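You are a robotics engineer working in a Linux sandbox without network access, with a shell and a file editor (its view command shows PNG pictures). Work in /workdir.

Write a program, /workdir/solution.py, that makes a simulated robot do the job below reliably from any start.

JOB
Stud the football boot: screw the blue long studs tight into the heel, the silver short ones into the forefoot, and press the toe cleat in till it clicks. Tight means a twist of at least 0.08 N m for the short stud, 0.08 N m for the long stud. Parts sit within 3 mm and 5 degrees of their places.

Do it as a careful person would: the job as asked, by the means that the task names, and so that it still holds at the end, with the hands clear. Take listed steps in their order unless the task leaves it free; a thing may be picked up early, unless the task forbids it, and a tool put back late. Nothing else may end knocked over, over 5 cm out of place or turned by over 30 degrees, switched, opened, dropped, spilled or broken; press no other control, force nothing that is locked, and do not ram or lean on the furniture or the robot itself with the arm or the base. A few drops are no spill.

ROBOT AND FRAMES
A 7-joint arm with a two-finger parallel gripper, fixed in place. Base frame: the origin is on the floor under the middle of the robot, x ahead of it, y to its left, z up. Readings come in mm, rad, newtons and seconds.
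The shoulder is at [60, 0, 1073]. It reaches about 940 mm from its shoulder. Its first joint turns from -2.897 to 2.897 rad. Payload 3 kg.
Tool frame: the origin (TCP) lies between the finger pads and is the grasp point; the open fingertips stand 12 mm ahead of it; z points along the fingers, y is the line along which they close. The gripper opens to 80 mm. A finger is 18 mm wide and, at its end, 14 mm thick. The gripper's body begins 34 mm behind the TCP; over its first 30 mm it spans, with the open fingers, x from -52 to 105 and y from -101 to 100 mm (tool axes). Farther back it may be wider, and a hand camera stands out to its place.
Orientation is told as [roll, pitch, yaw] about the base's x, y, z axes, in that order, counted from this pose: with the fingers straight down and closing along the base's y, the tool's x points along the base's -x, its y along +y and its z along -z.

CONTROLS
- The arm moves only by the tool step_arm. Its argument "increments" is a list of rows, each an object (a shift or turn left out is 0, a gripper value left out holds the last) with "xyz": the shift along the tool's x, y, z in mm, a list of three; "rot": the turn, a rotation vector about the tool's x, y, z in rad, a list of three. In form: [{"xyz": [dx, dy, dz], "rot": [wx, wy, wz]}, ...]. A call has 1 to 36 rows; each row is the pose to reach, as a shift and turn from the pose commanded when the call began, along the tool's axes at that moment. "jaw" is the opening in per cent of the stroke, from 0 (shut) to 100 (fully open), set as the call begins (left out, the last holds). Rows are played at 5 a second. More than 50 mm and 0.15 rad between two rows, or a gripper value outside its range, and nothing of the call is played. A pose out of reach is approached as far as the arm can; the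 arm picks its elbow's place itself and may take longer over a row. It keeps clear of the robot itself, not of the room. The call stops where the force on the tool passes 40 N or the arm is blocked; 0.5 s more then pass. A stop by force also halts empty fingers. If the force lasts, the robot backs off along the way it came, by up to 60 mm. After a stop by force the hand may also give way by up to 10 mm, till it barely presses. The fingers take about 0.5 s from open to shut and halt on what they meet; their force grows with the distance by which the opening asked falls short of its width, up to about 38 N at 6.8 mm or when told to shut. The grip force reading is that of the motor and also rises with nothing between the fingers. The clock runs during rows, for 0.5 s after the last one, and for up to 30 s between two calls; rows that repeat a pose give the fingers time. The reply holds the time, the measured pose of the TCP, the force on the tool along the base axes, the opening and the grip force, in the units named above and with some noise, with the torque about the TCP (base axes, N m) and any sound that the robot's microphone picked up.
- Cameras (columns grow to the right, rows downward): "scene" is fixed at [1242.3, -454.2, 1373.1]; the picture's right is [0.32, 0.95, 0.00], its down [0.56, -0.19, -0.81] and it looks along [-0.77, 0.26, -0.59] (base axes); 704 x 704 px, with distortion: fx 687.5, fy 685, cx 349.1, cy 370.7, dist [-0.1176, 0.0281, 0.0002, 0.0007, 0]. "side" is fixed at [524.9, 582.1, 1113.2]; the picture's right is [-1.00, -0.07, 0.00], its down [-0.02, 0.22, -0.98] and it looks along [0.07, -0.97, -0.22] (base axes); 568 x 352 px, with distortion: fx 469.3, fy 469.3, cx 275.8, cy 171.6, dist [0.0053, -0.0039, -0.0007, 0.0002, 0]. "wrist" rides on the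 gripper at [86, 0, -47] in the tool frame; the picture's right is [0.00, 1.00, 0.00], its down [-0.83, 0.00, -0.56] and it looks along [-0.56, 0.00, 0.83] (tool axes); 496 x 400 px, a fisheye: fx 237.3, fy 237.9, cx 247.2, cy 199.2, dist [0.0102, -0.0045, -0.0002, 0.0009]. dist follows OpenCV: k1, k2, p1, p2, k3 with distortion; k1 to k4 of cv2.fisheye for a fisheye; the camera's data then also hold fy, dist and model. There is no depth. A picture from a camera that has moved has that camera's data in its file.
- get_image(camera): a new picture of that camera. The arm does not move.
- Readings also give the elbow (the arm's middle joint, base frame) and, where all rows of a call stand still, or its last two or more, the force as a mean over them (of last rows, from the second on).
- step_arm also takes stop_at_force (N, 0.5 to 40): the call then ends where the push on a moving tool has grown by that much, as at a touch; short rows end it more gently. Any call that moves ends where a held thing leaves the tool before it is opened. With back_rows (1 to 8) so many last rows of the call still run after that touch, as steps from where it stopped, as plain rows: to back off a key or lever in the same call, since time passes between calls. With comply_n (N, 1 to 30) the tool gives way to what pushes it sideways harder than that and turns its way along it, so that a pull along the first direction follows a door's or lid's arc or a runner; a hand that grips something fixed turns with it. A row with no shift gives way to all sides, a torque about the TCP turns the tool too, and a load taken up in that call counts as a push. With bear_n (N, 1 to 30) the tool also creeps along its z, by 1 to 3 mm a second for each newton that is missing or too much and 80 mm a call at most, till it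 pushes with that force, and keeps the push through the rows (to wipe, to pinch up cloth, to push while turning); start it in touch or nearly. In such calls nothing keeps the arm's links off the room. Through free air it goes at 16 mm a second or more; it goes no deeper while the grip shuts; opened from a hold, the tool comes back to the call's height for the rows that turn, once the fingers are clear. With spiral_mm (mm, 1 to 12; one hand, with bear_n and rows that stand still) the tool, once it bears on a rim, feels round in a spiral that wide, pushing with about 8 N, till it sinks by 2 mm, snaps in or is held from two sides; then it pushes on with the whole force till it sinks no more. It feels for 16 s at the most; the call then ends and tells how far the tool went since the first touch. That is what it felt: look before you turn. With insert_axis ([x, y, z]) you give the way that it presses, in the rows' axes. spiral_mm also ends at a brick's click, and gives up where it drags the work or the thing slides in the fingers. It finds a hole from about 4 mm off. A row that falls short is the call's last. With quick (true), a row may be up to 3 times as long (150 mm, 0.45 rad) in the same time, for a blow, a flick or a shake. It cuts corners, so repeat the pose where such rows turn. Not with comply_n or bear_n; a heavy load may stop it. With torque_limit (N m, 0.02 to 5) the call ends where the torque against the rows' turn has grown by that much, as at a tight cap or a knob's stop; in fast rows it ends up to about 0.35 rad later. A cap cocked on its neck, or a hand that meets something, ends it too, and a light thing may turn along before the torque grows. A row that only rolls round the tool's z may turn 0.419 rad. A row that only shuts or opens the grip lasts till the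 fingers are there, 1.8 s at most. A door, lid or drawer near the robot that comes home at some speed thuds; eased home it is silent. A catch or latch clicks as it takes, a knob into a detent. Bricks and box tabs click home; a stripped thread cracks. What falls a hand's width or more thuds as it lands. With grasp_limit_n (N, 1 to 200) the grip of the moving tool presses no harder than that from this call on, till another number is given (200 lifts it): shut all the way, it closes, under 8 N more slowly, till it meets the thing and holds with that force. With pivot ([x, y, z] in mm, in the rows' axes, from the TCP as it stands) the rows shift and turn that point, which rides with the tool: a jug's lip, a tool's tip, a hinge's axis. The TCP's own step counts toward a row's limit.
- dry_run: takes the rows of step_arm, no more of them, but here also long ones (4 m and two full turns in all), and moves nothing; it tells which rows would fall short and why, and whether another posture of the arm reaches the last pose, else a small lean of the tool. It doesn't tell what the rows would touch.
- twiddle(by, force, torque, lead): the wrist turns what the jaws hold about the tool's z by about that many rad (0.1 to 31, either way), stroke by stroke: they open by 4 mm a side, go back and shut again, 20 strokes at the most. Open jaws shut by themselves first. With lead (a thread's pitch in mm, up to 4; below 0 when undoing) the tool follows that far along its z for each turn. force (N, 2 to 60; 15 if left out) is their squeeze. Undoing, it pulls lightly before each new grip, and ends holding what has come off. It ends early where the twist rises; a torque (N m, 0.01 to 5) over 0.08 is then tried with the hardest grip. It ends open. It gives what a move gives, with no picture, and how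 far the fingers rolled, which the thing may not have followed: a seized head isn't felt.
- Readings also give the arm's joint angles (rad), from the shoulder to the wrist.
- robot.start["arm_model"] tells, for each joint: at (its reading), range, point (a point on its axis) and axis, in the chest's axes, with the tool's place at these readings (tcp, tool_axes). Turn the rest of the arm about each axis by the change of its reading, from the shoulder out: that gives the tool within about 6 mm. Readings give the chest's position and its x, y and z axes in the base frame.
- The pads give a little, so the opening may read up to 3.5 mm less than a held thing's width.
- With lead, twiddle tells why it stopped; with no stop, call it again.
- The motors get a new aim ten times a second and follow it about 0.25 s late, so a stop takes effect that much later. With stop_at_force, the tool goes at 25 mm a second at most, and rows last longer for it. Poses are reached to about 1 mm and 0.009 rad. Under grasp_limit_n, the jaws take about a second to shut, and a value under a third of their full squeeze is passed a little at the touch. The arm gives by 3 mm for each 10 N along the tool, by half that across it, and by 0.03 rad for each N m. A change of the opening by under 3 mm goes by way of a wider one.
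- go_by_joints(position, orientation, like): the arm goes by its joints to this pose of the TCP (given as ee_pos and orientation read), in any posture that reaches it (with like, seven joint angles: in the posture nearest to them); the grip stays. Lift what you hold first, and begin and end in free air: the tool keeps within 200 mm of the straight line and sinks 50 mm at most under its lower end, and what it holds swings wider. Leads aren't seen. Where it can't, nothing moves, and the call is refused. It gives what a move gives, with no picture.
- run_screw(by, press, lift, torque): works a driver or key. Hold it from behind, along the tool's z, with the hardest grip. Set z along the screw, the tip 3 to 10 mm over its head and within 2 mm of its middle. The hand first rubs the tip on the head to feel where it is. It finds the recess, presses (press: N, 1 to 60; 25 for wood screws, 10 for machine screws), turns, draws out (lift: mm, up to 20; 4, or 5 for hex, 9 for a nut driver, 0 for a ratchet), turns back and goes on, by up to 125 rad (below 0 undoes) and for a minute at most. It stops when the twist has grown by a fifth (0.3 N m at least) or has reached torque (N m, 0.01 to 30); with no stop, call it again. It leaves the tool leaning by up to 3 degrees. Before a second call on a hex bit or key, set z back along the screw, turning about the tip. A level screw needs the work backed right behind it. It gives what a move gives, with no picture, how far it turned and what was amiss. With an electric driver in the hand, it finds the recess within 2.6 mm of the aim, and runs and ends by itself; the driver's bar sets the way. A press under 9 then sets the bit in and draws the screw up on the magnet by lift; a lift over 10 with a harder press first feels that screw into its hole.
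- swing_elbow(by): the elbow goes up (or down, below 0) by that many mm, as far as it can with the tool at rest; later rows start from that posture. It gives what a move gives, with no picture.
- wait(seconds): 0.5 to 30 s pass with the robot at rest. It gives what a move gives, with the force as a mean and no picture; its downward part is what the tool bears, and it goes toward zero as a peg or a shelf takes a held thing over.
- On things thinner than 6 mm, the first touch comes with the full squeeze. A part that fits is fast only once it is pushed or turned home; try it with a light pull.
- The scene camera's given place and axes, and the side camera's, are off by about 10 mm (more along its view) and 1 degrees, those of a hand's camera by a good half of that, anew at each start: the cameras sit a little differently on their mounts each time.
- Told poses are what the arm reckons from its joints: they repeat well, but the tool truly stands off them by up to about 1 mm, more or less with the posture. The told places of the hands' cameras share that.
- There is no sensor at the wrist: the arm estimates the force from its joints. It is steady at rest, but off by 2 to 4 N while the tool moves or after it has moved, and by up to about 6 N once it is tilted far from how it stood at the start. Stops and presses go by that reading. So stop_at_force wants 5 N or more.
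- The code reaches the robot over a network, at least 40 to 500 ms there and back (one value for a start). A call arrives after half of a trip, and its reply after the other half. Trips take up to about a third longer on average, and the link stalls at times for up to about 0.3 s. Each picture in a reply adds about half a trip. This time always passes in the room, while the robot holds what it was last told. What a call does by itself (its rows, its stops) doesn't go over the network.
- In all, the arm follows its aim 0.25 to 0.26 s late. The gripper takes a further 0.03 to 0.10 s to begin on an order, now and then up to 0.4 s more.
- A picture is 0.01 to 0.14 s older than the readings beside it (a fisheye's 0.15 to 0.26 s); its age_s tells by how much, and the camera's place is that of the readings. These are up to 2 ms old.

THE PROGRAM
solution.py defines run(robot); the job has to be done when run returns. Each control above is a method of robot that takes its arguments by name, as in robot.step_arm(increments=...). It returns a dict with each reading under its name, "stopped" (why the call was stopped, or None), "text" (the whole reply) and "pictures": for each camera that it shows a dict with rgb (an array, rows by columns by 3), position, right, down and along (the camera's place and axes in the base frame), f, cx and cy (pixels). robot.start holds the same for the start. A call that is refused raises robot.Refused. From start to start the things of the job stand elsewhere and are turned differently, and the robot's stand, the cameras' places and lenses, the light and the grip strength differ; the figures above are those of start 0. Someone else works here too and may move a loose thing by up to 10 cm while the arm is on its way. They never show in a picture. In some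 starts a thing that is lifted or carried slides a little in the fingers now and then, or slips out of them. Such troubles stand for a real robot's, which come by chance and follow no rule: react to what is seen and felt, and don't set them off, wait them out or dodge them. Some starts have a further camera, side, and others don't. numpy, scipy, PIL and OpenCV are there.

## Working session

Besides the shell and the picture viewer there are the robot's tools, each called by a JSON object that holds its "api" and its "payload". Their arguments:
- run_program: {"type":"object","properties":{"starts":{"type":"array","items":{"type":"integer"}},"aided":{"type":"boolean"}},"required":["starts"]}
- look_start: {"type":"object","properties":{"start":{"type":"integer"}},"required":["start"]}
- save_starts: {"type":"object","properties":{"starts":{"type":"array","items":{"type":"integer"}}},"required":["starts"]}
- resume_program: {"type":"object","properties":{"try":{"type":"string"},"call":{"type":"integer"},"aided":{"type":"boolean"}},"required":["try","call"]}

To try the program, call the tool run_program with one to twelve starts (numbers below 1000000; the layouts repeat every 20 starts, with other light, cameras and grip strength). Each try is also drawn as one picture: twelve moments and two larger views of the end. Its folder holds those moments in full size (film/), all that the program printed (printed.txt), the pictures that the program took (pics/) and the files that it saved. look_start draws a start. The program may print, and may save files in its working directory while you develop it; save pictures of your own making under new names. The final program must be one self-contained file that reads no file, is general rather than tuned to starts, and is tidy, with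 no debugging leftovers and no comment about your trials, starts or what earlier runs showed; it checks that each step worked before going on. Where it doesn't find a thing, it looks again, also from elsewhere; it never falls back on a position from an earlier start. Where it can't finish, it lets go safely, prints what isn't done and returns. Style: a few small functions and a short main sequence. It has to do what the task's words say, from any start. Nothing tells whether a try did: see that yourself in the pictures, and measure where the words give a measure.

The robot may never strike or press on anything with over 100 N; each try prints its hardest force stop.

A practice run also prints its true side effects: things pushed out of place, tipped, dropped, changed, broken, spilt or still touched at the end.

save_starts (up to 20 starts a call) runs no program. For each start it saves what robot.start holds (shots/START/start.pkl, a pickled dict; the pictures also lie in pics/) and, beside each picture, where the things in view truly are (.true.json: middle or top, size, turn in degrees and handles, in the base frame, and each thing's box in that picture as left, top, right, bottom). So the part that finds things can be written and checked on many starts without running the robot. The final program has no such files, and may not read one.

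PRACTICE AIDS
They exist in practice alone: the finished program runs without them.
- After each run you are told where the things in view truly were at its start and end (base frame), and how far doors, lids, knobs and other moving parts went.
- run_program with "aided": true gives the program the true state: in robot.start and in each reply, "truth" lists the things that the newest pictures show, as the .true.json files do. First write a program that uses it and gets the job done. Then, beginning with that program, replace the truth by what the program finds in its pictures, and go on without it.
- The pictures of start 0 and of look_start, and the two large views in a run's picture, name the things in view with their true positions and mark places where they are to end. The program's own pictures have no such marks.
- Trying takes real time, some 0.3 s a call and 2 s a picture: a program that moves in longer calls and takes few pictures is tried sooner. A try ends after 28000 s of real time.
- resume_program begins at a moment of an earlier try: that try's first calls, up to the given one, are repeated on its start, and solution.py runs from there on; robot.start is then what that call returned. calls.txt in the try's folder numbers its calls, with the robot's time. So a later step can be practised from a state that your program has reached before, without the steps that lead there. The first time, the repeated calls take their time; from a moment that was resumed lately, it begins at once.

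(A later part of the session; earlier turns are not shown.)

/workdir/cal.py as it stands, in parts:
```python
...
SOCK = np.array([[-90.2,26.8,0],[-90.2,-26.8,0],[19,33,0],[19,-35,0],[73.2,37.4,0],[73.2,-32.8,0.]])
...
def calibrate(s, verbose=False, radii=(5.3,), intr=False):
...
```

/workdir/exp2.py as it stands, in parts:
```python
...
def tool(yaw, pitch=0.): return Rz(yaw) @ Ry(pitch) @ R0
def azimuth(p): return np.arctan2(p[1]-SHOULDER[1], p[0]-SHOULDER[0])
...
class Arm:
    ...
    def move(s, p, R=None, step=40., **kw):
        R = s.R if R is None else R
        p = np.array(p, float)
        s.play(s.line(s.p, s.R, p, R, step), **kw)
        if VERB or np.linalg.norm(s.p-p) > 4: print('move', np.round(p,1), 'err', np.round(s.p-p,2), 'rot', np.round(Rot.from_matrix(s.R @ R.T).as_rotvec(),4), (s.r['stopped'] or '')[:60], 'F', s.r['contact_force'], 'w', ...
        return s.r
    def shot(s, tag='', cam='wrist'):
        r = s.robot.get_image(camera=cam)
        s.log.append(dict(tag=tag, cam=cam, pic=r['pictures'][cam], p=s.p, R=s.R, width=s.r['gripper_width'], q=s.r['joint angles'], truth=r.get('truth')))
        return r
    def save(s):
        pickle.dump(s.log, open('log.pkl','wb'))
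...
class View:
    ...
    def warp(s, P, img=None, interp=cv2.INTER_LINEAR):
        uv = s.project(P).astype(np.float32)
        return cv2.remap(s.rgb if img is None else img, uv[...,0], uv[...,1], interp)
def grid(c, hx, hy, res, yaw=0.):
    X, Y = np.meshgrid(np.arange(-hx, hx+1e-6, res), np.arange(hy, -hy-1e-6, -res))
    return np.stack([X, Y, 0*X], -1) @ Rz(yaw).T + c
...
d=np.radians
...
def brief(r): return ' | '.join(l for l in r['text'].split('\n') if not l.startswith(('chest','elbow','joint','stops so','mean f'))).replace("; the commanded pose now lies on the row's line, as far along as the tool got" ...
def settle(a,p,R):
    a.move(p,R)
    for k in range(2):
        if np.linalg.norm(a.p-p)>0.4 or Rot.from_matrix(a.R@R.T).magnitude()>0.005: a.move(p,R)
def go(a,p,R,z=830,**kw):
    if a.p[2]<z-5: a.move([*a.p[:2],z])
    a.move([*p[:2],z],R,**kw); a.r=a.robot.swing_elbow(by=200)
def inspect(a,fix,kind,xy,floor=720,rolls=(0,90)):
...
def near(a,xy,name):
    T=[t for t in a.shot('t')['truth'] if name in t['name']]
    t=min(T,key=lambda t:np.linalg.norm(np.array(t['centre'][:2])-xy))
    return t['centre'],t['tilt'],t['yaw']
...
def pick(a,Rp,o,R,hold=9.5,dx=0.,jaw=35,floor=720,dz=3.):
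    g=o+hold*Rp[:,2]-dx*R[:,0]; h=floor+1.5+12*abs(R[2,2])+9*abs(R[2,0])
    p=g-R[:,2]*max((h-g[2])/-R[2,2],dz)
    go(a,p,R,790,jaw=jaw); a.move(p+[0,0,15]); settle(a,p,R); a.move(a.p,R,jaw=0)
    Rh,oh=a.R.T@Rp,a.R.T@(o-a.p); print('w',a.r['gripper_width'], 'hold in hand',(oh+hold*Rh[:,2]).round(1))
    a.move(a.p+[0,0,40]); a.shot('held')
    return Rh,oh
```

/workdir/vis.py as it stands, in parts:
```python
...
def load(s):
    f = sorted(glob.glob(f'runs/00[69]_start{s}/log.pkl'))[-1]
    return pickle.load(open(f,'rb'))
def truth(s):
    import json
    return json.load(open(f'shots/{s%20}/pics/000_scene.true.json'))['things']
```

{"api": "resume_program", "payload": {"try": "016_start4", "call": 119, "aided": true}}

```text
start 4: the program ran to its end; ended at 523 s after 66 calls; force stops 0; side effects: none; picture: runs/017_start4/film.png
truly, at the start (base frame, mm): football boot middle [553.0, -14.0, 792.0], turned -136.0 degrees; short stud middle [458.0, -462.0, 729.0], turned 1.0 degrees; short stud middle [583.0, -283.0, 729.0], turned 0.0 degrees; short stud middle [460.0, -315.0, 729.0], turned -96.0 degrees; short stud middle [445.0, -377.0, 729.0], turned -24.0 degrees; long stud middle [449.0, -434.0, 728.0], turned 92.0 degrees; long stud middle [592.0, -381.0, 728.0], turned -136.0 degrees; toe cleat middle [507.0, -280.0, 730.0], turned -32.0 degrees; stud block middle [520.0, -380.0, 731.0], turned -90.0 degrees
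truly, at the end (base frame, mm): football boot middle [553.0, -14.0, 792.0], turned -136.0 degrees; short stud middle [458.0, -462.0, 729.0], turned 1.0 degrees; short stud middle [583.0, -283.0, 729.0], turned 0.0 degrees; short stud middle [460.0, -315.0, 729.0], turned -96.0 degrees; short stud middle [445.0, -377.0, 729.0], turned -24.0 degrees; long stud middle [449.0, -434.0, 728.0], turned 92.0 degrees; long stud middle [636.0, 29.0, 871.0], turned -88.0 degrees; toe cleat middle [507.0, -280.0, 730.0], turned -32.0 degrees; bamboo lacing stick middle [770.0, 75.0, 722.0], turned 65.0 degrees; white sneaker middle [891.0, 195.0, 773.0], turned -54.0 degrees; striped lace middle [879.0, 247.0, 750.0]; black canvas shoe middle [957.0, -81.0, 764.0], turned 169.0 degrees; cream polishing rag middle [922.0, -183.0, 726.0], its own corners [[843.0, -157.0, 723.0], [845.0, -158.0, 729.0], [994.0, -146.0, 729.0], [992.0, -144.0, 723.0]], 55% lying open; black canvas shoe middle [1018.0, 10.0, 764.0], turned -6.0 degrees
truly, parts that move: shoe cleaner spray trigger turns from 0 (shut) to 20 (open) degrees: -0 at the start, -0 to -0 on the way, -0 at the end
_torque: [0.22, -0.13, -0.06] | gripper_width: 25.6 | gripper_force: 0.0 | fingers rolled: 14.992 | strokes: 6
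([636.0, 29.0, 872.0], 0, -9.0) ([553.0, -14.0, 792.0], 0, -136.0)
clock: 368.7 | ee_pos: [634.0, 28.7, 880.5] | orientation: [-0.061, -0.059, 0.887] | contact_force: [-1.0, -0.7, 0.2] | wrist_torque: [0.03, -0.05, -0.14] | gripper_width: 25.6 | gripper_force: 0.1 | fingers rolled: 8.535 | strokes: 8 | stopped: the twist at the wrist rose to the torque asked for
([636.0, 29.0, 871.0], 0, -88.0) ([553.0, -14.0, 792.0], 0, -136.0)
0.1 clock: 388.9 | ee_pos: [635.6, 29.0, 878.6] | orientation: [-0.001, -0.005, 0.021] | contact_force: [-0.8, -2.1, 1.7] | wrist_torque: [0.13, -0.01, -0.04] | gripper_width: 25.9 | gripper_force: 0.2 | fingers rolled: 0.035 | strokes: 2 | stopped: the twist at the wrist rose to the torque asked for
([636.0, 29.0, 871.0], 0, -88.0) ([553.0, -14.0, 792.0], 0, -136.0)
0.15 clock: 407.0 | ee_pos: [636.4, 29.2, 878.7] | orientation: [-0.005, 0.005, 0.0] | contact_force: [-1.1, -1.5, 0.7] | wrist_torque: [0.16, -0.03, 0.14] | gripper_width: 25.9 | gripper_force: 0.1 | fingers rolled: 0.035 | strokes: 2 | stopped: the twist at the wrist rose to the torque asked for
([636.0, 29.0, 871.0], 0, -88.0) ([553.0, -14.0, 792.0], 0, -136.0)
0.25 clock: 434.0 | ee_pos: [635.5, 28.8, 878.1] | orientation: [0.0, 0.0, -0.859] | contact_force: [-0.9, -1.1, 0.9] | wrist_torque: [0.1, 0.04, -0.09] | gripper_width: 25.6 | gripper_force: 0.0 | fingers rolled: 3.002 | strokes: 3
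([636.0, 29.0, 871.0], 0, -88.0) ([553.0, -14.0, 792.0], 0, -136.0)
0.4 clock: 460.3 | ee_pos: [635.0, 29.6, 878.4] | orientation: [-0.007, -0.003, -0.855] | contact_force: [-0.9, 0.0, 0.7] | wrist_torque: [-0.02, -0.06, -0.09] | gripper_width: 26.3 | gripper_force: 0.0 | fingers rolled: 3.002 | strokes: 3
([636.0, 29.0, 871.0], 0, -88.0) ([553.0, -14.0, 792.0], 0, -136.0)
0.7 clock: 486.1 | ee_pos: [635.5, 28.9, 879.6] | orientation: [0.002, 0.007, -0.861] | contact_force: [-0.6, -0.7, 1.1] | wrist_torque: [0.13, 0.0, 0.0] | gripper_width: 25.6 | gripper_force: 0.0 | fingers rolled: 3.002 | strokes: 3
([636.0, 29.0, 871.0], 0, -88.0) ([553.0, -14.0, 792.0], 0, -136.0)
1.2 clock: 513.2 | ee_pos: [635.7, 28.4, 877.9] | orientation: [-0.004, -0.014, -0.862] | contact_force: [-1.6, -1.5, 1.2] | wrist_torque: [0.21, -0.11, -0.01] | gripper_width: 25.6 | gripper_force: 0.2 | fingers rolled: 3.002 | strokes: 3
([636.0, 29.0, 871.0], 0, -88.0) ([553.0, -14.0, 792.0], 0, -136.0)
```

```bash
cd /workdir
python3 - <<'E'
from cal import *
def rigid(A,B):
    a,b=A.mean(0),B.mean(0); R=Rot.align_vectors(B-b,A-a)[0].as_matrix(); return R,b-R@a
rows=[]
for f,fix,P in [('runs/014_start4/log.pkl',np.array([-6.7195, 1.8538, 0.5812, 0.0044, 0.0028, 0.0036]),np.array([[635.7, 28.6, 864.8], [599.1, 66.6, 864.8], [562.3, -50.7, 865.2], [515.7, -2.2, 865.0], [526.7, -91.4, 865.3], [478.4, -41.2, 865.0]]))]:
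    R,t=rigid(SOCK,P); print(((P-t)@R).round(2))
    L=[l for l in pickle.load(open(f,'rb')) if l['tag']=='boot']; ims=[]
    for l in L:
        v=View(l['pic'],fix); G=grid(np.array([109,0,0.]),20,25,.2)@R.T+t
        im=v.warp(G,interp=cv2.INTER_CUBIC)[:,:,::-1].copy(); cv2.drawMarker(im,(100,125),(255,0,0),0,12); ims.append(im)
    rows.append(np.hstack(ims))
for s in (0,17,13):
    fix,P=calibrate(s,radii=(3.7,5.3)); R,t=rigid(SOCK,P); print(((P-t)@R).round(2).tolist()); ims=[]
    for l in [l for l in load(s) if l['tag']=='boot'][:7]:
        v=View(l['pic'],fix); G=grid(np.array([109,0,0.]),20,25,.2)@R.T+t
        im=v.warp(G,interp=cv2.INTER_CUBIC)[:,:,::-1].copy(); cv2.drawMarker(im,(100,125),(255,0,0),0,12); ims.append(im)
    rows.append(np.hstack(ims))
cv2.imwrite('v/a.png',np.vstack(rows))
E
```

```text
[[-8.919e+01  2.639e+01 -9.000e-02]
 [-8.920e+01 -2.637e+01  6.000e-02]
 [ 1.869e+01  3.257e+01  5.000e-02]
 [ 1.860e+01 -3.469e+01  4.000e-02]
 [ 7.257e+01  3.718e+01  2.000e-02]
 [ 7.252e+01 -3.248e+01 -8.000e-02]]
[[-89.61, 26.57, 0.12], [-89.76, -26.55, -0.08], [18.83, 32.77, -0.18], [18.86, -34.79, 0.06], [72.77, 37.02, 0.08], [72.9, -32.43, 0.0]]
[[-89.45, 26.46, -0.01], [-89.52, -26.5, 0.03], [18.92, 32.65, 0.02], [18.64, -34.88, -0.1], [72.85, 37.41, -0.02], [72.56, -32.54, 0.07]]
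[[-89.33, 26.44, -0.03], [-89.31, -26.5, -0.06], [18.66, 32.61, 0.17], [18.53, -34.74, 0.1], [72.92, 37.35, -0.12], [72.53, -32.56, -0.06]]
```

View /workdir/v/a.png

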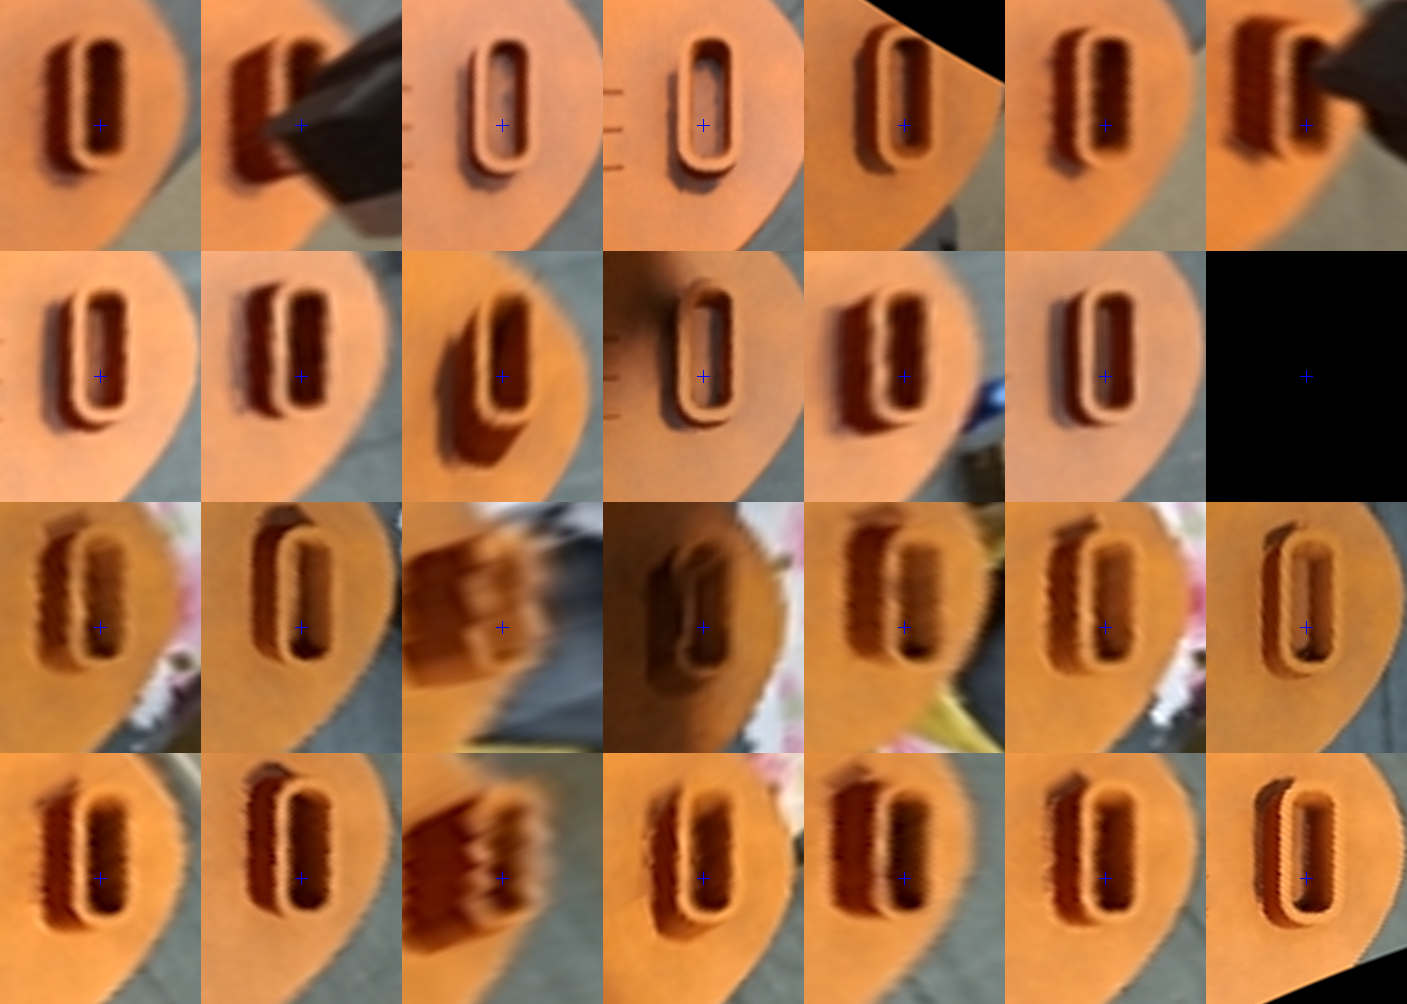

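```bash
cd /workdir
tail -1 runs/017_start4/calls.txt; cat exp2.py > solution.py && cat >> solution.py <<'E'
fix=np.array([-6.7195, 1.8538, 0.5812, 0.0044, 0.0028, 0.0036])
P=np.array([[635.7, 28.6, 864.8], [599.1, 66.6, 864.8], [562.3, -50.7, 865.2], [515.7, -2.2, 865.0], [526.7, -91.4, 865.3], [478.4, -41.2, 865.0]])
def rigid(A,B):
    a,b=A.mean(0),B.mean(0); R=Rot.align_vectors(B-b,A-a)[0].as_matrix(); return R,b-R@a
def run(robot):
    a = Arm(robot); Rb,t=rigid(SOCK,P); S=Rb@[109.2,5.2,0]+t
    a.move(a.p+[0,0,70]); go(a,np.array([507,-280.]),tool(azimuth([507,-280.])),950); a.move([507,-280,800])
    Rp,o=inspect(a,fix,'cleat',(507,-280)); h=np.arctan2(Rp[1,1],Rp[0,1])
    h=azimuth(o)+(h-azimuth(o)+d(60))%d(180)-d(60)
    Rh,oh=pick(a,Rp,o,tool(h),hold=11,dz=7,jaw=30)
    h=np.arctan2(Rb[1,1],Rb[0,1]); h=azimuth(S)+(h-azimuth(S)+d(60))%d(180)-d(60)
    R=tool(h); p=S-R@oh
    go(a,p,R,950); a.move(p+[0,0,15]); settle(a,p+[0,0,3],R); a.shot('hover')
    r=a.move(p-[0,0,9],R,step=1,stop_at_force=5); print('touch', (a.p-p).round(1), brief(r)); print(near(a,S[:2],'cleat'))
    for f in (8,14,20,26,30):
        a.r=robot.step_arm(increments=[{}]*8, bear_n=f); print(f,(a.p-p).round(1),brief(a.r),[k for k in a.r if k not in robot.start]); print(near(a,S[:2],'cleat'))
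        if 'click' in a.r['text']: break
    a.move(a.p+[0,0,3],step=1,stop_at_force=10);print(brief(a.r))
    a.move(a.p,jaw=35); a.move(a.p+[0,0,30]); print(near(a,S[:2],'cleat'))
    a.save()
E
```

```text
185 522.8 s step_arm
```

{"api": "resume_program", "payload": {"try": "016_start4", "call": 119, "aided": true}}

```text
start 4: the program ran to its end; ended at 249 s after 41 calls; force stops 2, the hardest at 44 N; side effects: none; picture: runs/018_start4/film.png
truly, at the start (base frame, mm): football boot middle [553.0, -14.0, 792.0], turned -136.0 degrees; short stud middle [458.0, -462.0, 729.0], turned 1.0 degrees; short stud middle [583.0, -283.0, 729.0], turned 0.0 degrees; short stud middle [460.0, -315.0, 729.0], turned -96.0 degrees; short stud middle [445.0, -377.0, 729.0], turned -24.0 degrees; long stud middle [449.0, -434.0, 728.0], turned 92.0 degrees; long stud middle [592.0, -381.0, 728.0], turned -136.0 degrees; toe cleat middle [507.0, -280.0, 730.0], turned -32.0 degrees; stud block middle [520.0, -380.0, 731.0], turned -90.0 degrees
truly, at the end (base frame, mm): football boot middle [553.0, -14.0, 792.0], turned -136.0 degrees; short stud middle [458.0, -462.0, 729.0], turned 1.0 degrees; short stud middle [583.0, -283.0, 729.0], turned 0.0 degrees; short stud middle [460.0, -315.0, 729.0], turned -96.0 degrees; short stud middle [445.0, -377.0, 729.0], turned -24.0 degrees; long stud middle [449.0, -434.0, 728.0], turned 92.0 degrees; long stud middle [636.0, 29.0, 876.0], turned -88.0 degrees; toe cleat middle [513.0, -280.0, 730.0], turned -34.0 degrees; stud block middle [518.0, -380.0, 731.0], turned -89.0 degrees; bamboo lacing stick middle [770.0, 75.0, 722.0], turned 65.0 degrees
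truly, parts that move: shoe cleaner spray trigger turns from 0 (shut) to 20 (open) degrees: -0 at the start, -0 to -0 on the way, -0 at the end
55  9.8 ] rot [-0.0076 -0.0117  0.0002]  F [2.3, -1.9, 23.4] w 24.5 t 209.9
move [ 510.4 -283.2  747.8] err [ 0.3 -0.3  4.2] rot [-0.0036 -0.0036  0.0002] stopped in row 1: the force on the tool passed its limit at  F [-2.1, -0.4, 7.3] w 0.0 t 211.1
w 0.0 hold in hand [-0.6  4.5 21. ]
touch [-0.3 -0.1 -8.1] clock: 228.1 | ee_pos: [474.2, -96.6, 889.1] | orientation: [0.002, 0.0, -0.805] | contact_force: [-1.0, -2.2, 2.8] | wrist_torque: [0.22, -0.05, -0.02] | gripper_width: 0.0 | gripper_force: 34.0
([513.0, -280.0, 730.0], 0, -34.0)
8 [ -0.6   0.2 -19.8] clock: 231.1 | ee_pos: [473.9, -96.3, 877.4] | orientation: [0.002, -0.002, -0.805] | contact_force: [-1.6, -0.4, 1.3] | wrist_torque: [-0.01, -0.15, -0.02] | gripper_width: 0.0 | gripper_force: 33.7 ['mean force', "joints allow a turn about the tool's z of", 'stops so far']
([513.0, -280.0, 730.0], 0, -34.0)
14 [ -0.5   0.3 -20.1] clock: 234.1 | ee_pos: [474.0, -96.2, 877.1] | orientation: [0.0, 0.0, -0.805] | contact_force: [-7.1, 0.8, 15.5] | wrist_torque: [0.1, 0.0, -0.01] | gripper_width: 0.0 | gripper_force: 34.6 ['mean force', "joints allow a turn about the tool's z of", 'stops so far']
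([513.0, -280.0, 730.0], 0, -34.0)
20 [ -0.4   0.3 -20.1] clock: 237.1 | ee_pos: [474.1, -96.2, 877.1] | orientation: [0.0, 0.0, -0.805] | contact_force: [-9.1, 1.4, 21.7] | wrist_torque: [0.06, 0.04, -0.04] | gripper_width: 0.0 | gripper_force: 34.1 ['mean force', "joints allow a turn about the tool's z of", 'stops so far']
([513.0, -280.0, 730.0], 0, -34.0)
26 [ -0.4   0.3 -20.1] clock: 240.1 | ee_pos: [474.1, -96.2, 877.1] | orientation: [0.0, 0.0, -0.805] | contact_force: [-10.7, 1.5, 26.7] | wrist_torque: [0.11, 0.1, 0.02] | gripper_width: 0.0 | gripper_force: 33.2 ['mean force', "joints allow a turn about the tool's z of", 'stops so far']
([513.0, -280.0, 730.0], 0, -34.0)
30 [ -0.3   0.3 -20.1] clock: 243.1 | ee_pos: [474.2, -96.2, 877.1] | orientation: [0.0, 0.0, -0.805] | contact_force: [-11.3, 1.9, 29.9] | wrist_torque: [0.08, 0.15, 0.01] | gripper_width: 0.0 | gripper_force: 35.1 ['mean force', "joints allow a turn about the tool's z of", 'stops so far']
([513.0, -280.0, 730.0], 0, -34.0)
clock: 245.1 | ee_pos: [474.2, -96.2, 877.1] | orientation: [0.0, 0.0, -0.805] | contact_force: [-8.5, 1.4, 21.3] | wrist_torque: [0.1, 0.09, 0.0] | gripper_width: 0.0 | gripper_force: 34.2
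move [474.1 -96.2 907.1] err [ 0.2  0.5 -7. ] rot [0. 0. 0.]  F [-1.2, -0.8, 0.1] w 28.1 t 247.9
([513.0, -280.0, 730.0], 0, -34.0)
```

```bash
cd /workdir && python3 - <<'E'
s=open('solution.py').read()
s=s.replace("Rh,oh=pick(a,Rp,o,tool(h),hold=11,dz=7,jaw=30)","Rh,oh=pick(a,Rp,o,tool(h),hold=11,dz=8,jaw=20,dx=-8*np.sign(tool(h)[1,0]))")
open('solution.py','w').write(s)
E
```

```text
(no output)
```

{"api": "resume_program", "payload": {"try": "016_start4", "call": 119, "aided": true}}

```text
start 4: the program ran to its end; ended at 250 s after 41 calls; force stops 0; side effects: none; picture: runs/019_start4/film.png
truly, at the start (base frame, mm): football boot middle [553.0, -14.0, 792.0], turned -136.0 degrees; short stud middle [458.0, -462.0, 729.0], turned 1.0 degrees; short stud middle [583.0, -283.0, 729.0], turned 0.0 degrees; short stud middle [460.0, -315.0, 729.0], turned -96.0 degrees; short stud middle [445.0, -377.0, 729.0], turned -24.0 degrees; long stud middle [449.0, -434.0, 728.0], turned 92.0 degrees; long stud middle [592.0, -381.0, 728.0], turned -136.0 degrees; toe cleat middle [507.0, -280.0, 730.0], turned -32.0 degrees; stud block middle [520.0, -380.0, 731.0], turned -90.0 degrees
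truly, at the end (base frame, mm): football boot middle [553.0, -14.0, 792.0], turned -136.0 degrees; short stud middle [458.0, -462.0, 729.0], turned 1.0 degrees; short stud middle [583.0, -283.0, 729.0], turned 0.0 degrees; short stud middle [460.0, -315.0, 729.0], turned -96.0 degrees; short stud middle [445.0, -377.0, 729.0], turned -24.0 degrees; long stud middle [449.0, -434.0, 728.0], turned 92.0 degrees; long stud middle [636.0, 29.0, 876.0], turned -88.0 degrees; toe cleat middle [477.0, -94.0, 869.0], turned -136.0 degrees; stud block middle [520.0, -380.0, 731.0], turned -90.0 degrees; bamboo lacing stick middle [770.0, 75.0, 722.0], turned 65.0 degrees
truly, parts that move: shoe cleaner spray trigger turns from 0 (shut) to 20 (open) degrees: -0 at the start, -0 to -0 on the way, -0 at the end
leat 0 q 1.26 head 147 [ 507.4 -280.6]
w 11.2 hold in hand [ 8.1 -0.1  7.7]
move [483.8 -99.6 875. ] err [-0.73  0.26  6.73] rot [0.    0.    0.003] stopped in row 8: the force on the tool changed by as much a F [-1.5, -1.5, 1.6] w 11.2 t 230.0
touch [-0.7  0.3 -2.3] clock: 230.0 | ee_pos: [483.1, -99.3, 881.7] | orientation: [0.0, 0.0, -0.801] | contact_force: [-1.5, -1.5, 1.6] | wrist_torque: [0.14, 0.04, 0.06] | gripper_width: 11.2 | gripper_force: 43.5 | stopped in row 8: the force on the tool changed by as much as was asked
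([478.0, -94.0, 873.0], 0, -136.0)
8 [-1.7 -0.3 -6.3] clock: 233.0 | ee_pos: [482.1, -99.9, 877.7] | orientation: [-0.002, 0.004, -0.801] | contact_force: [-10.9, -1.3, 7.5] | wrist_torque: [0.08, 0.1, 0.02] | gripper_width: 11.2 | gripper_force: 44.1 | heard: snap ['mean force', "joints allow a turn about the tool's z of", 'heard']
([477.0, -95.0, 869.0], 0, -136.0)
14 [-1.6 -0.3 -6.3] clock: 236.0 | ee_pos: [482.2, -99.9, 877.7] | orientation: [-0.002, 0.002, -0.803] | contact_force: [-10.1, -1.9, 12.4] | wrist_torque: [0.15, 0.02, 0.0] | gripper_width: 11.2 | gripper_force: 44.0 ['mean force', "joints allow a turn about the tool's z of"]
([477.0, -95.0, 869.0], 0, -136.0)
20 [-1.6 -0.3 -6.3] clock: 239.0 | ee_pos: [482.2, -99.9, 877.7] | orientation: [0.0, 0.0, -0.803] | contact_force: [-11.5, -1.6, 18.8] | wrist_torque: [0.11, 0.03, -0.03] | gripper_width: 11.2 | gripper_force: 44.2 ['mean force', "joints allow a turn about the tool's z of"]
([477.0, -95.0, 869.0], 0, -136.0)
26 [-1.5 -0.3 -6.5] clock: 241.9 | ee_pos: [482.3, -99.9, 877.5] | orientation: [-0.002, 0.0, -0.801] | contact_force: [-12.9, -0.3, 25.2] | wrist_torque: [0.11, 0.1, -0.02] | gripper_width: 11.2 | gripper_force: 44.3 ['mean force', "joints allow a turn about the tool's z of"]
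([477.0, -95.0, 869.0], 0, -136.0)
30 [-1.2 -0.3 -6.9] clock: 244.9 | ee_pos: [482.6, -99.9, 877.1] | orientation: [0.0, 0.0, -0.801] | contact_force: [-14.8, -0.4, 30.4] | wrist_torque: [0.14, 0.09, -0.09] | gripper_width: 11.2 | gripper_force: 44.0 ['mean force', "joints allow a turn about the tool's z of"]
([477.0, -95.0, 869.0], 0, -136.0)
clock: 246.9 | ee_pos: [482.6, -99.9, 877.1] | orientation: [0.0, -0.001, -0.801] | contact_force: [-11.8, -1.4, 22.2] | wrist_torque: [0.17, 0.04, -0.02] | gripper_width: 11.2 | gripper_force: 43.8
move [482.7 -99.9 907.1] err [ 1.2  0.8 -6.3] rot [-0.0007 -0.0007 -0.    ]  F [-1.0, -1.1, 1.0] w 28.1 t 249.7
([477.0, -94.0, 869.0], 0, -136.0)
```

```bash
cd /workdir
grep -n "survey" -B2 -A6 runs/009_start13/solution.py | head -40; python3 - <<'E'
from srch import *
FX=pickle.load(open('fix.pkl','rb'))
rows=[]
for s in (17,16):
    T=truth(s); c=np.mean([t['centre'] for t in T[1:8]],0); c[2]=728
    ims=[]
    for l in load(s):
        if l['tag']=='survey':
            v=View(l['pic'],FX[s]); ims.append(v.warp(grid(c,220,220,1.))[:,:,::-1]); print(s,(v.c-c).round(), (l['p']-c).round())
    rows+= [np.hstack(ims[:3]),np.hstack(ims[3:])]
cv2.imwrite('v/a.png',cv2.resize(np.vstack(rows),None,fx=.85,fy=.85,interpolation=cv2.INTER_AREA))
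E
```

```text
86-        p = c - R @ np.array([*t,0.]); p[2] = z
87-        while not reachable(p, R, 700): p -= 5*unit(p-SHOULDER)*[1,1,0]
88:        a.move(p, R); a.shot('survey')
89-    T2 = a.log[-1]['truth']
90-    bottle = [np.array(t['centre']) for l in a.log for t in l['truth'] if t['name']=='shoe cleaner spray']
91-    for rolls in ([0,-30,30], [-90,-60], [90,60,120], [180,150]):
92-        for i, t in enumerate(parts):
93-            for roll in rolls:
94-                c = np.array(t['centre'], float)
17 [-52. -39. 291.] [ 17.  10. 243.]
17 [-40.  36. 250.] [ 19. -22. 202.]
17 [ -30. -109.  250.] [ 38. -60. 202.]
17 [-106.   12.  248.] [-37.  60. 201.]
17 [ 32. -44. 249.] [-16.  25. 202.]
17 [ 42.  32. 249.] [-27. -14. 201.]
16 [-43. -35. 276.] [ 15.  11. 244.]
16 [-31.  27. 235.] [ 23. -21. 201.]
16 [ -16. -102.  234.] [ 42. -56. 202.]
16 [-100.   10.  235.] [-42.  55. 202.]
16 [ 27. -34. 235.] [-18.  24. 202.]
16 [ 34.  26. 235.] [-24. -18. 203.]
```

View /workdir/v/a.png

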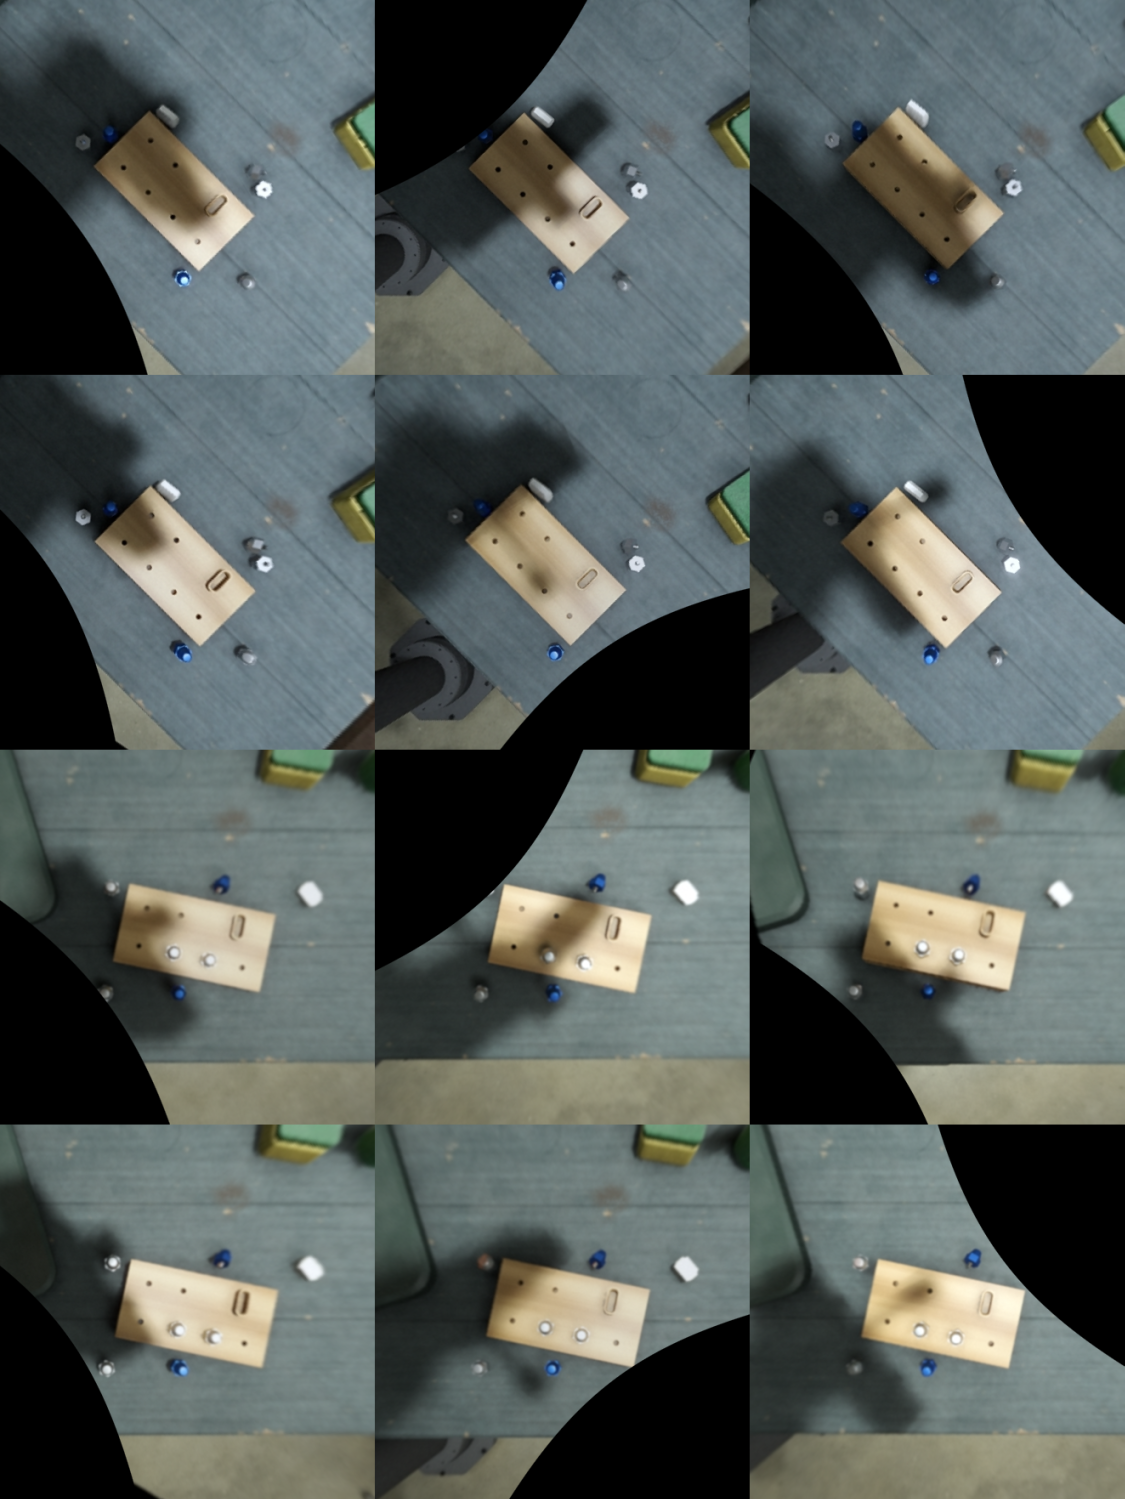

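{"api": "save_starts", "payload": {"starts": [20,21,22,23,24,25,26,27,28,29,30,31,32,33,34,35,36,37,38,39]}}

```text
shots/20: start.pkl, pics/000_scene.true.json, pics/000_wrist.true.json, pics/000_side.true.json
shots/21: start.pkl, pics/000_scene.true.json, pics/000_wrist.true.json, pics/000_side.true.json
shots/22: start.pkl, pics/000_scene.true.json, pics/000_wrist.true.json, pics/000_side.true.json
shots/23: start.pkl, pics/000_scene.true.json, pics/000_wrist.true.json, pics/000_side.true.json
shots/24: start.pkl, pics/000_scene.true.json, pics/000_wrist.true.json, pics/000_side.true.json
shots/25: start.pkl, pics/000_scene.true.json, pics/000_wrist.true.json, pics/000_side.true.json
shots/26: start.pkl, pics/000_scene.true.json, pics/000_wrist.true.json, pics/000_side.true.json
shots/27: start.pkl, pics/000_scene.true.json, pics/000_wrist.true.json, pics/000_side.true.json
shots/28: start.pkl, pics/000_scene.true.json, pics/000_wrist.true.json, pics/000_side.true.json
shots/29: start.pkl, pics/000_scene.true.json, pics/000_wrist.true.json, pics/000_side.true.json
shots/30: start.pkl, pics/000_scene.true.json, pics/000_wrist.true.json, pics/000_side.true.json
shots/31: start.pkl, pics/000_scene.true.json, pics/000_wrist.true.json, pics/000_side.true.json
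shots/32: start.pkl, pics/000_scene.true.json, pics/000_wrist.true.json, pics/000_side.true.json
shots/33: start.pkl, pics/000_scene.true.json, pics/000_wrist.true.json, pics/000_side.true.json
shots/34: start.pkl, pics/000_scene.true.json, pics/000_wrist.true.json, pics/000_side.true.json
shots/35: start.pkl, pics/000_scene.true.json, pics/000_wrist.true.json, pics/000_side.true.json
shots/36: start.pkl, pics/000_scene.true.json, pics/000_wrist.true.json, pics/000_side.true.json
shots/37: start.pkl, pics/000_scene.true.json, pics/000_wrist.true.json, pics/000_side.true.json
shots/38: start.pkl, pics/000_scene.true.json, pics/000_wrist.true.json, pics/000_side.true.json
shots/39: start.pkl, pics/000_scene.true.json, pics/000_wrist.true.json, pics/000_side.true.json
```

{"api": "save_starts", "payload": {"starts": [40,41,42,43,44,45,46,47,48,49,50,51,52,53,54,55,56,57,58,59]}}

```text
shots/40: start.pkl, pics/000_scene.true.json, pics/000_wrist.true.json, pics/000_side.true.json
shots/41: start.pkl, pics/000_scene.true.json, pics/000_wrist.true.json, pics/000_side.true.json
shots/42: start.pkl, pics/000_scene.true.json, pics/000_wrist.true.json, pics/000_side.true.json
shots/43: start.pkl, pics/000_scene.true.json, pics/000_wrist.true.json, pics/000_side.true.json
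shots/44: start.pkl, pics/000_scene.true.json, pics/000_wrist.true.json, pics/000_side.true.json
shots/45: start.pkl, pics/000_scene.true.json, pics/000_wrist.true.json, pics/000_side.true.json
shots/46: start.pkl, pics/000_scene.true.json, pics/000_wrist.true.json, pics/000_side.true.json
shots/47: start.pkl, pics/000_scene.true.json, pics/000_wrist.true.json, pics/000_side.true.json
shots/48: start.pkl, pics/000_scene.true.json, pics/000_wrist.true.json, pics/000_side.true.json
shots/49: start.pkl, pics/000_scene.true.json, pics/000_wrist.true.json, pics/000_side.true.json
shots/50: start.pkl, pics/000_scene.true.json, pics/000_wrist.true.json, pics/000_side.true.json
shots/51: start.pkl, pics/000_scene.true.json, pics/000_wrist.true.json, pics/000_side.true.json
shots/52: start.pkl, pics/000_scene.true.json, pics/000_wrist.true.json, pics/000_side.true.json
shots/53: start.pkl, pics/000_scene.true.json, pics/000_wrist.true.json, pics/000_side.true.json
shots/54: start.pkl, pics/000_scene.true.json, pics/000_wrist.true.json, pics/000_side.true.json
shots/55: start.pkl, pics/000_scene.true.json, pics/000_wrist.true.json, pics/000_side.true.json
shots/56: start.pkl, pics/000_scene.true.json, pics/000_wrist.true.json, pics/000_side.true.json
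shots/57: start.pkl, pics/000_scene.true.json, pics/000_wrist.true.json, pics/000_side.true.json
shots/58: start.pkl, pics/000_scene.true.json, pics/000_wrist.true.json, pics/000_side.true.json
shots/59: start.pkl, pics/000_scene.true.json, pics/000_wrist.true.json, pics/000_side.true.json
```

```bash
cd /workdir
cat > c1.py <<'E'
from vis import *
import json
def T(s): return json.load(open(f'shots/{s}/pics/000_scene.true.json'))['things']
def chroma(im):
    L=np.log(im.astype(np.float32)+8); return np.dstack([L[...,0]-L[...,2], L[...,1]-(L[...,0]+L[...,2])/2])
rows=[]; same=[]
for s in range(60):
    S=pickle.load(open(f'shots/{s}/start.pkl','rb')); v=View(S['pictures']['scene']); t=T(s)
    same.append(np.abs(np.array([x['centre'] for x in t[:8]])-np.array([x['centre'] for x in T(s%20)[:8]])).max() if len(t)>=8 else -1)
    b=t[0]; so=chroma(v.warp(grid(np.array([*b['centre'][:2],858.]),80,15,3,np.radians(b['yaw'])))).reshape(-1,2)
    al=chroma(v.rgb).reshape(-1,2)
    c=np.mean([x['centre'] for x in t[1:8]],0); c[2]=736
    C=chroma(v.warp(grid(c,200,200,3))).reshape(-1,2); bl=chroma(v.warp(grid(c,40,40,3))).reshape(-1,2); bl=bl[bl[:,0]>np.percentile(bl[:,0],60)]
    rows.append(np.r_[np.median(so,0),np.percentile(so[:,0],10),np.median(bl,0),np.median(C,0),np.median(al,0)])
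    if s<20: print(s,S['ee_pos'],S['joint angles'], v.c.round())
R=np.array(rows); print(np.round([R.min(0),np.median(R,0),R.max(0)],2)); print(same)
E
python3 c1.py
```

```text
0 [295.4, -380.7, 1043.3] [-0.986, -0.267, -0.03, 2.438, -0.009, 0.97, -1.009] [1242. -454. 1373.]
1 [388.2, 318.0, 1146.0] [0.756, -0.321, 0.012, 2.22, 0.003, 1.241, 0.766] [ 828.  661. 1508.]
2 [67.9, -424.0, 1147.9] [-1.525, -0.424, -0.023, 2.309, -0.01, 1.257, -1.545] [ 749. -102. 1394.]
3 [-62.7, 481.1, 1126.1] [0.812, -0.328, 0.913, 2.135, 0.274, 1.225, 1.602] [ 138. 1056. 1525.]
4 [343.5, -342.3, 1109.2] [0.037, -0.508, -0.805, 2.316, -0.382, 1.22, -0.564] [ 553. -182. 1738.]
5 [100.6, 390.0, 1047.6] [1.314, -0.456, 0.147, 2.594, 0.077, 1.0, 1.403] [ 691.  977. 1401.]
6 [362.2, 163.6, 1135.3] [0.443, -0.686, 0.044, 2.538, 0.03, 1.288, 0.468] [ 310.  494. 1806.]
7 [505.3, -141.1, 1141.7] [-0.195, -0.29, -0.101, 2.199, -0.028, 1.229, -0.281] [ 612.  616. 1373.]
8 [357.6, 327.5, 1075.2] [0.806, -0.318, 0.024, 2.402, 0.009, 1.058, 0.826] [ 776.  740. 1605.]
9 [-141.2, 367.1, 1064.0] [0.976, -0.714, 0.974, 2.452, 0.616, 1.213, 1.573] [ 413. 1272. 1444.]
10 [379.4, 386.0, 1085.4] [0.853, -0.15, 0.024, 2.203, 0.003, 1.087, 0.876] [ 559. -288. 1471.]
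11 [-99.9, 474.9, 1107.1] [1.119, -0.225, 0.728, 2.161, 0.164, 1.155, 1.768] [ 662.  647. 1530.]
12 [395.9, 107.2, 1082.9] [0.304, -0.625, 0.005, 2.632, 0.003, 1.134, 0.305] [1058.  570. 1550.]
13 [418.7, 160.4, 1071.2] [0.386, -0.475, 0.033, 2.552, 0.017, 1.066, 0.407] [1044.  480. 1457.]
14 [223.6, 420.7, 1127.4] [1.192, -0.33, 0.007, 2.276, 0.002, 1.196, 1.196] [ 882. -117. 1605.]
15 [410.7, -6.4, 1120.6] [-0.009, -0.656, -0.009, 2.555, -0.005, 1.243, -0.012] [1173.  317. 1481.]
16 [55.1, 388.6, 1111.5] [1.23, -0.55, 0.307, 2.478, 0.171, 1.196, 1.433] [ 781.  824. 1626.]
17 [428.9, -14.1, 1098.3] [-0.021, -0.579, -0.016, 2.56, -0.009, 1.161, -0.03] [ 777.  935. 1504.]
18 [287.1, 480.6, 1116.3] [1.094, -0.08, 0.033, 2.046, 0.002, 1.175, 1.127] [ 554. -245. 1526.]
19 [345.8, 340.0, 1098.0] [0.866, -0.332, 0.005, 2.354, 0.003, 1.121, 0.873] [-468.  458. 1453.]
[[ 0.47 -0.04  0.14  0.12  0.01 -0.25  0.   -0.11  0.  ]
 [ 1.16  0.15  1.04  0.37  0.06 -0.11  0.05  0.05  0.05]
 [ 1.49  0.25  1.36  0.54  0.11  0.06  0.08  0.17  0.09]]
[np.float64(0.0), np.float64(0.0), np.float64(0.0), np.float64(0.0), np.float64(0.0), np.float64(0.0), np.float64(0.0), np.float64(0.0), np.float64(0.0), np.float64(0.0), np.float64(0.0), np.float64(0.0), np.float64(0.0), np.float64(0.0), np.float64(0.0), np.float64(0.0), np.float64(0.0), np.float64(0.0), np.float64(0.0), np.float64(0.0), np.float64(0.0), np.float64(1.0), np.float64(0.0), np.float64(0.0), np.float64(0.0), np.float64(0.0), np.float64(0.0), np.float64(1.0), np.float64(0.0), np.float64(0.0), np.float64(0.0), np.float64(1.0), np.float64(0.0), np.float64(1.0), np.float64(1.0), np.float64(0.0), np.float64(0.0), np.float64(0.0), np.float64(0.0), np.float64(1.0), np.float64(0.0), np.float64(1.0), np.float64(0.0), np.float64(0.0), np.float64(0.0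), np.float64(1.0), np.float64(0.0), np.float64(1.0), np.float64(1.0), np.float64(0.0), np.float64(0.0), np.float64(0.0), np.float64(0.0), np.float64(0.0), np.float64(0.0), np.float64(1.0), np.float64(0.0), np.float64(0.0), np.float64(0.0), np.float64(0.0)]
```

```bash
cd /workdir && cat >> c1.py <<'E'
i=list(np.argsort(R[:,0])[:4])+list(np.argsort(R[:,2])[:2])+list(np.argsort(R[:,3]-R[:,5])[:3]); print(i, R[i].round(2))
ims=[cv2.resize(pickle.load(open(f'shots/{s}/start.pkl','rb'))['pictures']['scene']['rgb'][:,:,::-1],(420,420),interpolation=cv2.INTER_AREA) for s in i]
cv2.imwrite('v/a.png',np.vstack([np.hstack(ims[k:k+3]) for k in (0,3,6)]))
E
python3 c1.py | tail -10
```

```text
[np.float64(0.0), np.float64(0.0), np.float64(0.0), np.float64(0.0), np.float64(0.0), np.float64(0.0), np.float64(0.0), np.float64(0.0), np.float64(0.0), np.float64(0.0), np.float64(0.0), np.float64(0.0), np.float64(0.0), np.float64(0.0), np.float64(0.0), np.float64(0.0), np.float64(0.0), np.float64(0.0), np.float64(0.0), np.float64(0.0), np.float64(0.0), np.float64(1.0), np.float64(0.0), np.float64(0.0), np.float64(0.0), np.float64(0.0), np.float64(0.0), np.float64(1.0), np.float64(0.0), np.float64(0.0), np.float64(0.0), np.float64(1.0), np.float64(0.0), np.float64(1.0), np.float64(1.0), np.float64(0.0), np.float64(0.0), np.float64(0.0), np.float64(0.0), np.float64(1.0), np.float64(0.0), np.float64(1.0), np.float64(0.0), np.float64(0.0), np.float64(0.0), np.float64(1.0), np.float64(0.0), np.float64(1.0), np.float64(1.0), np.float64(0.0), np.float64(0.0), np.float64(0.0), np.float64(0.0), np.float64(0.0), np.float64(0.0), np.float64(1.0), np.float64(0.0), np.float64(0.0), np.float64(0.0), np.float64(0.0)]
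[np.int64(50), np.int64(2), np.int64(21), np.int64(23), np.int64(49), np.int64(50), np.int64(4), np.int64(6), np.int64(8)] [[ 0.47 -0.04  0.42  0.21  0.02 -0.18  0.03  0.06  0.04]
 [ 0.53 -0.02  0.49  0.3   0.04 -0.14  0.04  0.09  0.05]
 [ 0.53 -0.03  0.49  0.26  0.02 -0.12  0.01  0.08  0.02]
 [ 0.62 -0.02  0.56  0.22  0.02 -0.15  0.03  0.12  0.05]
 [ 0.86  0.05  0.14  0.25  0.04 -0.13  0.04  0.    0.05]
 [ 0.47 -0.04  0.42  0.21  0.02 -0.18  0.03  0.06  0.04]
 [ 1.18  0.13  1.06  0.12  0.05 -0.11  0.05 -0.04  0.06]
 [ 1.09  0.15  1.    0.18  0.02 -0.11  0.03 -0.06  0.04]
 [ 1.04  0.11  0.9   0.29  0.04 -0.01  0.05  0.14  0.06]]
```

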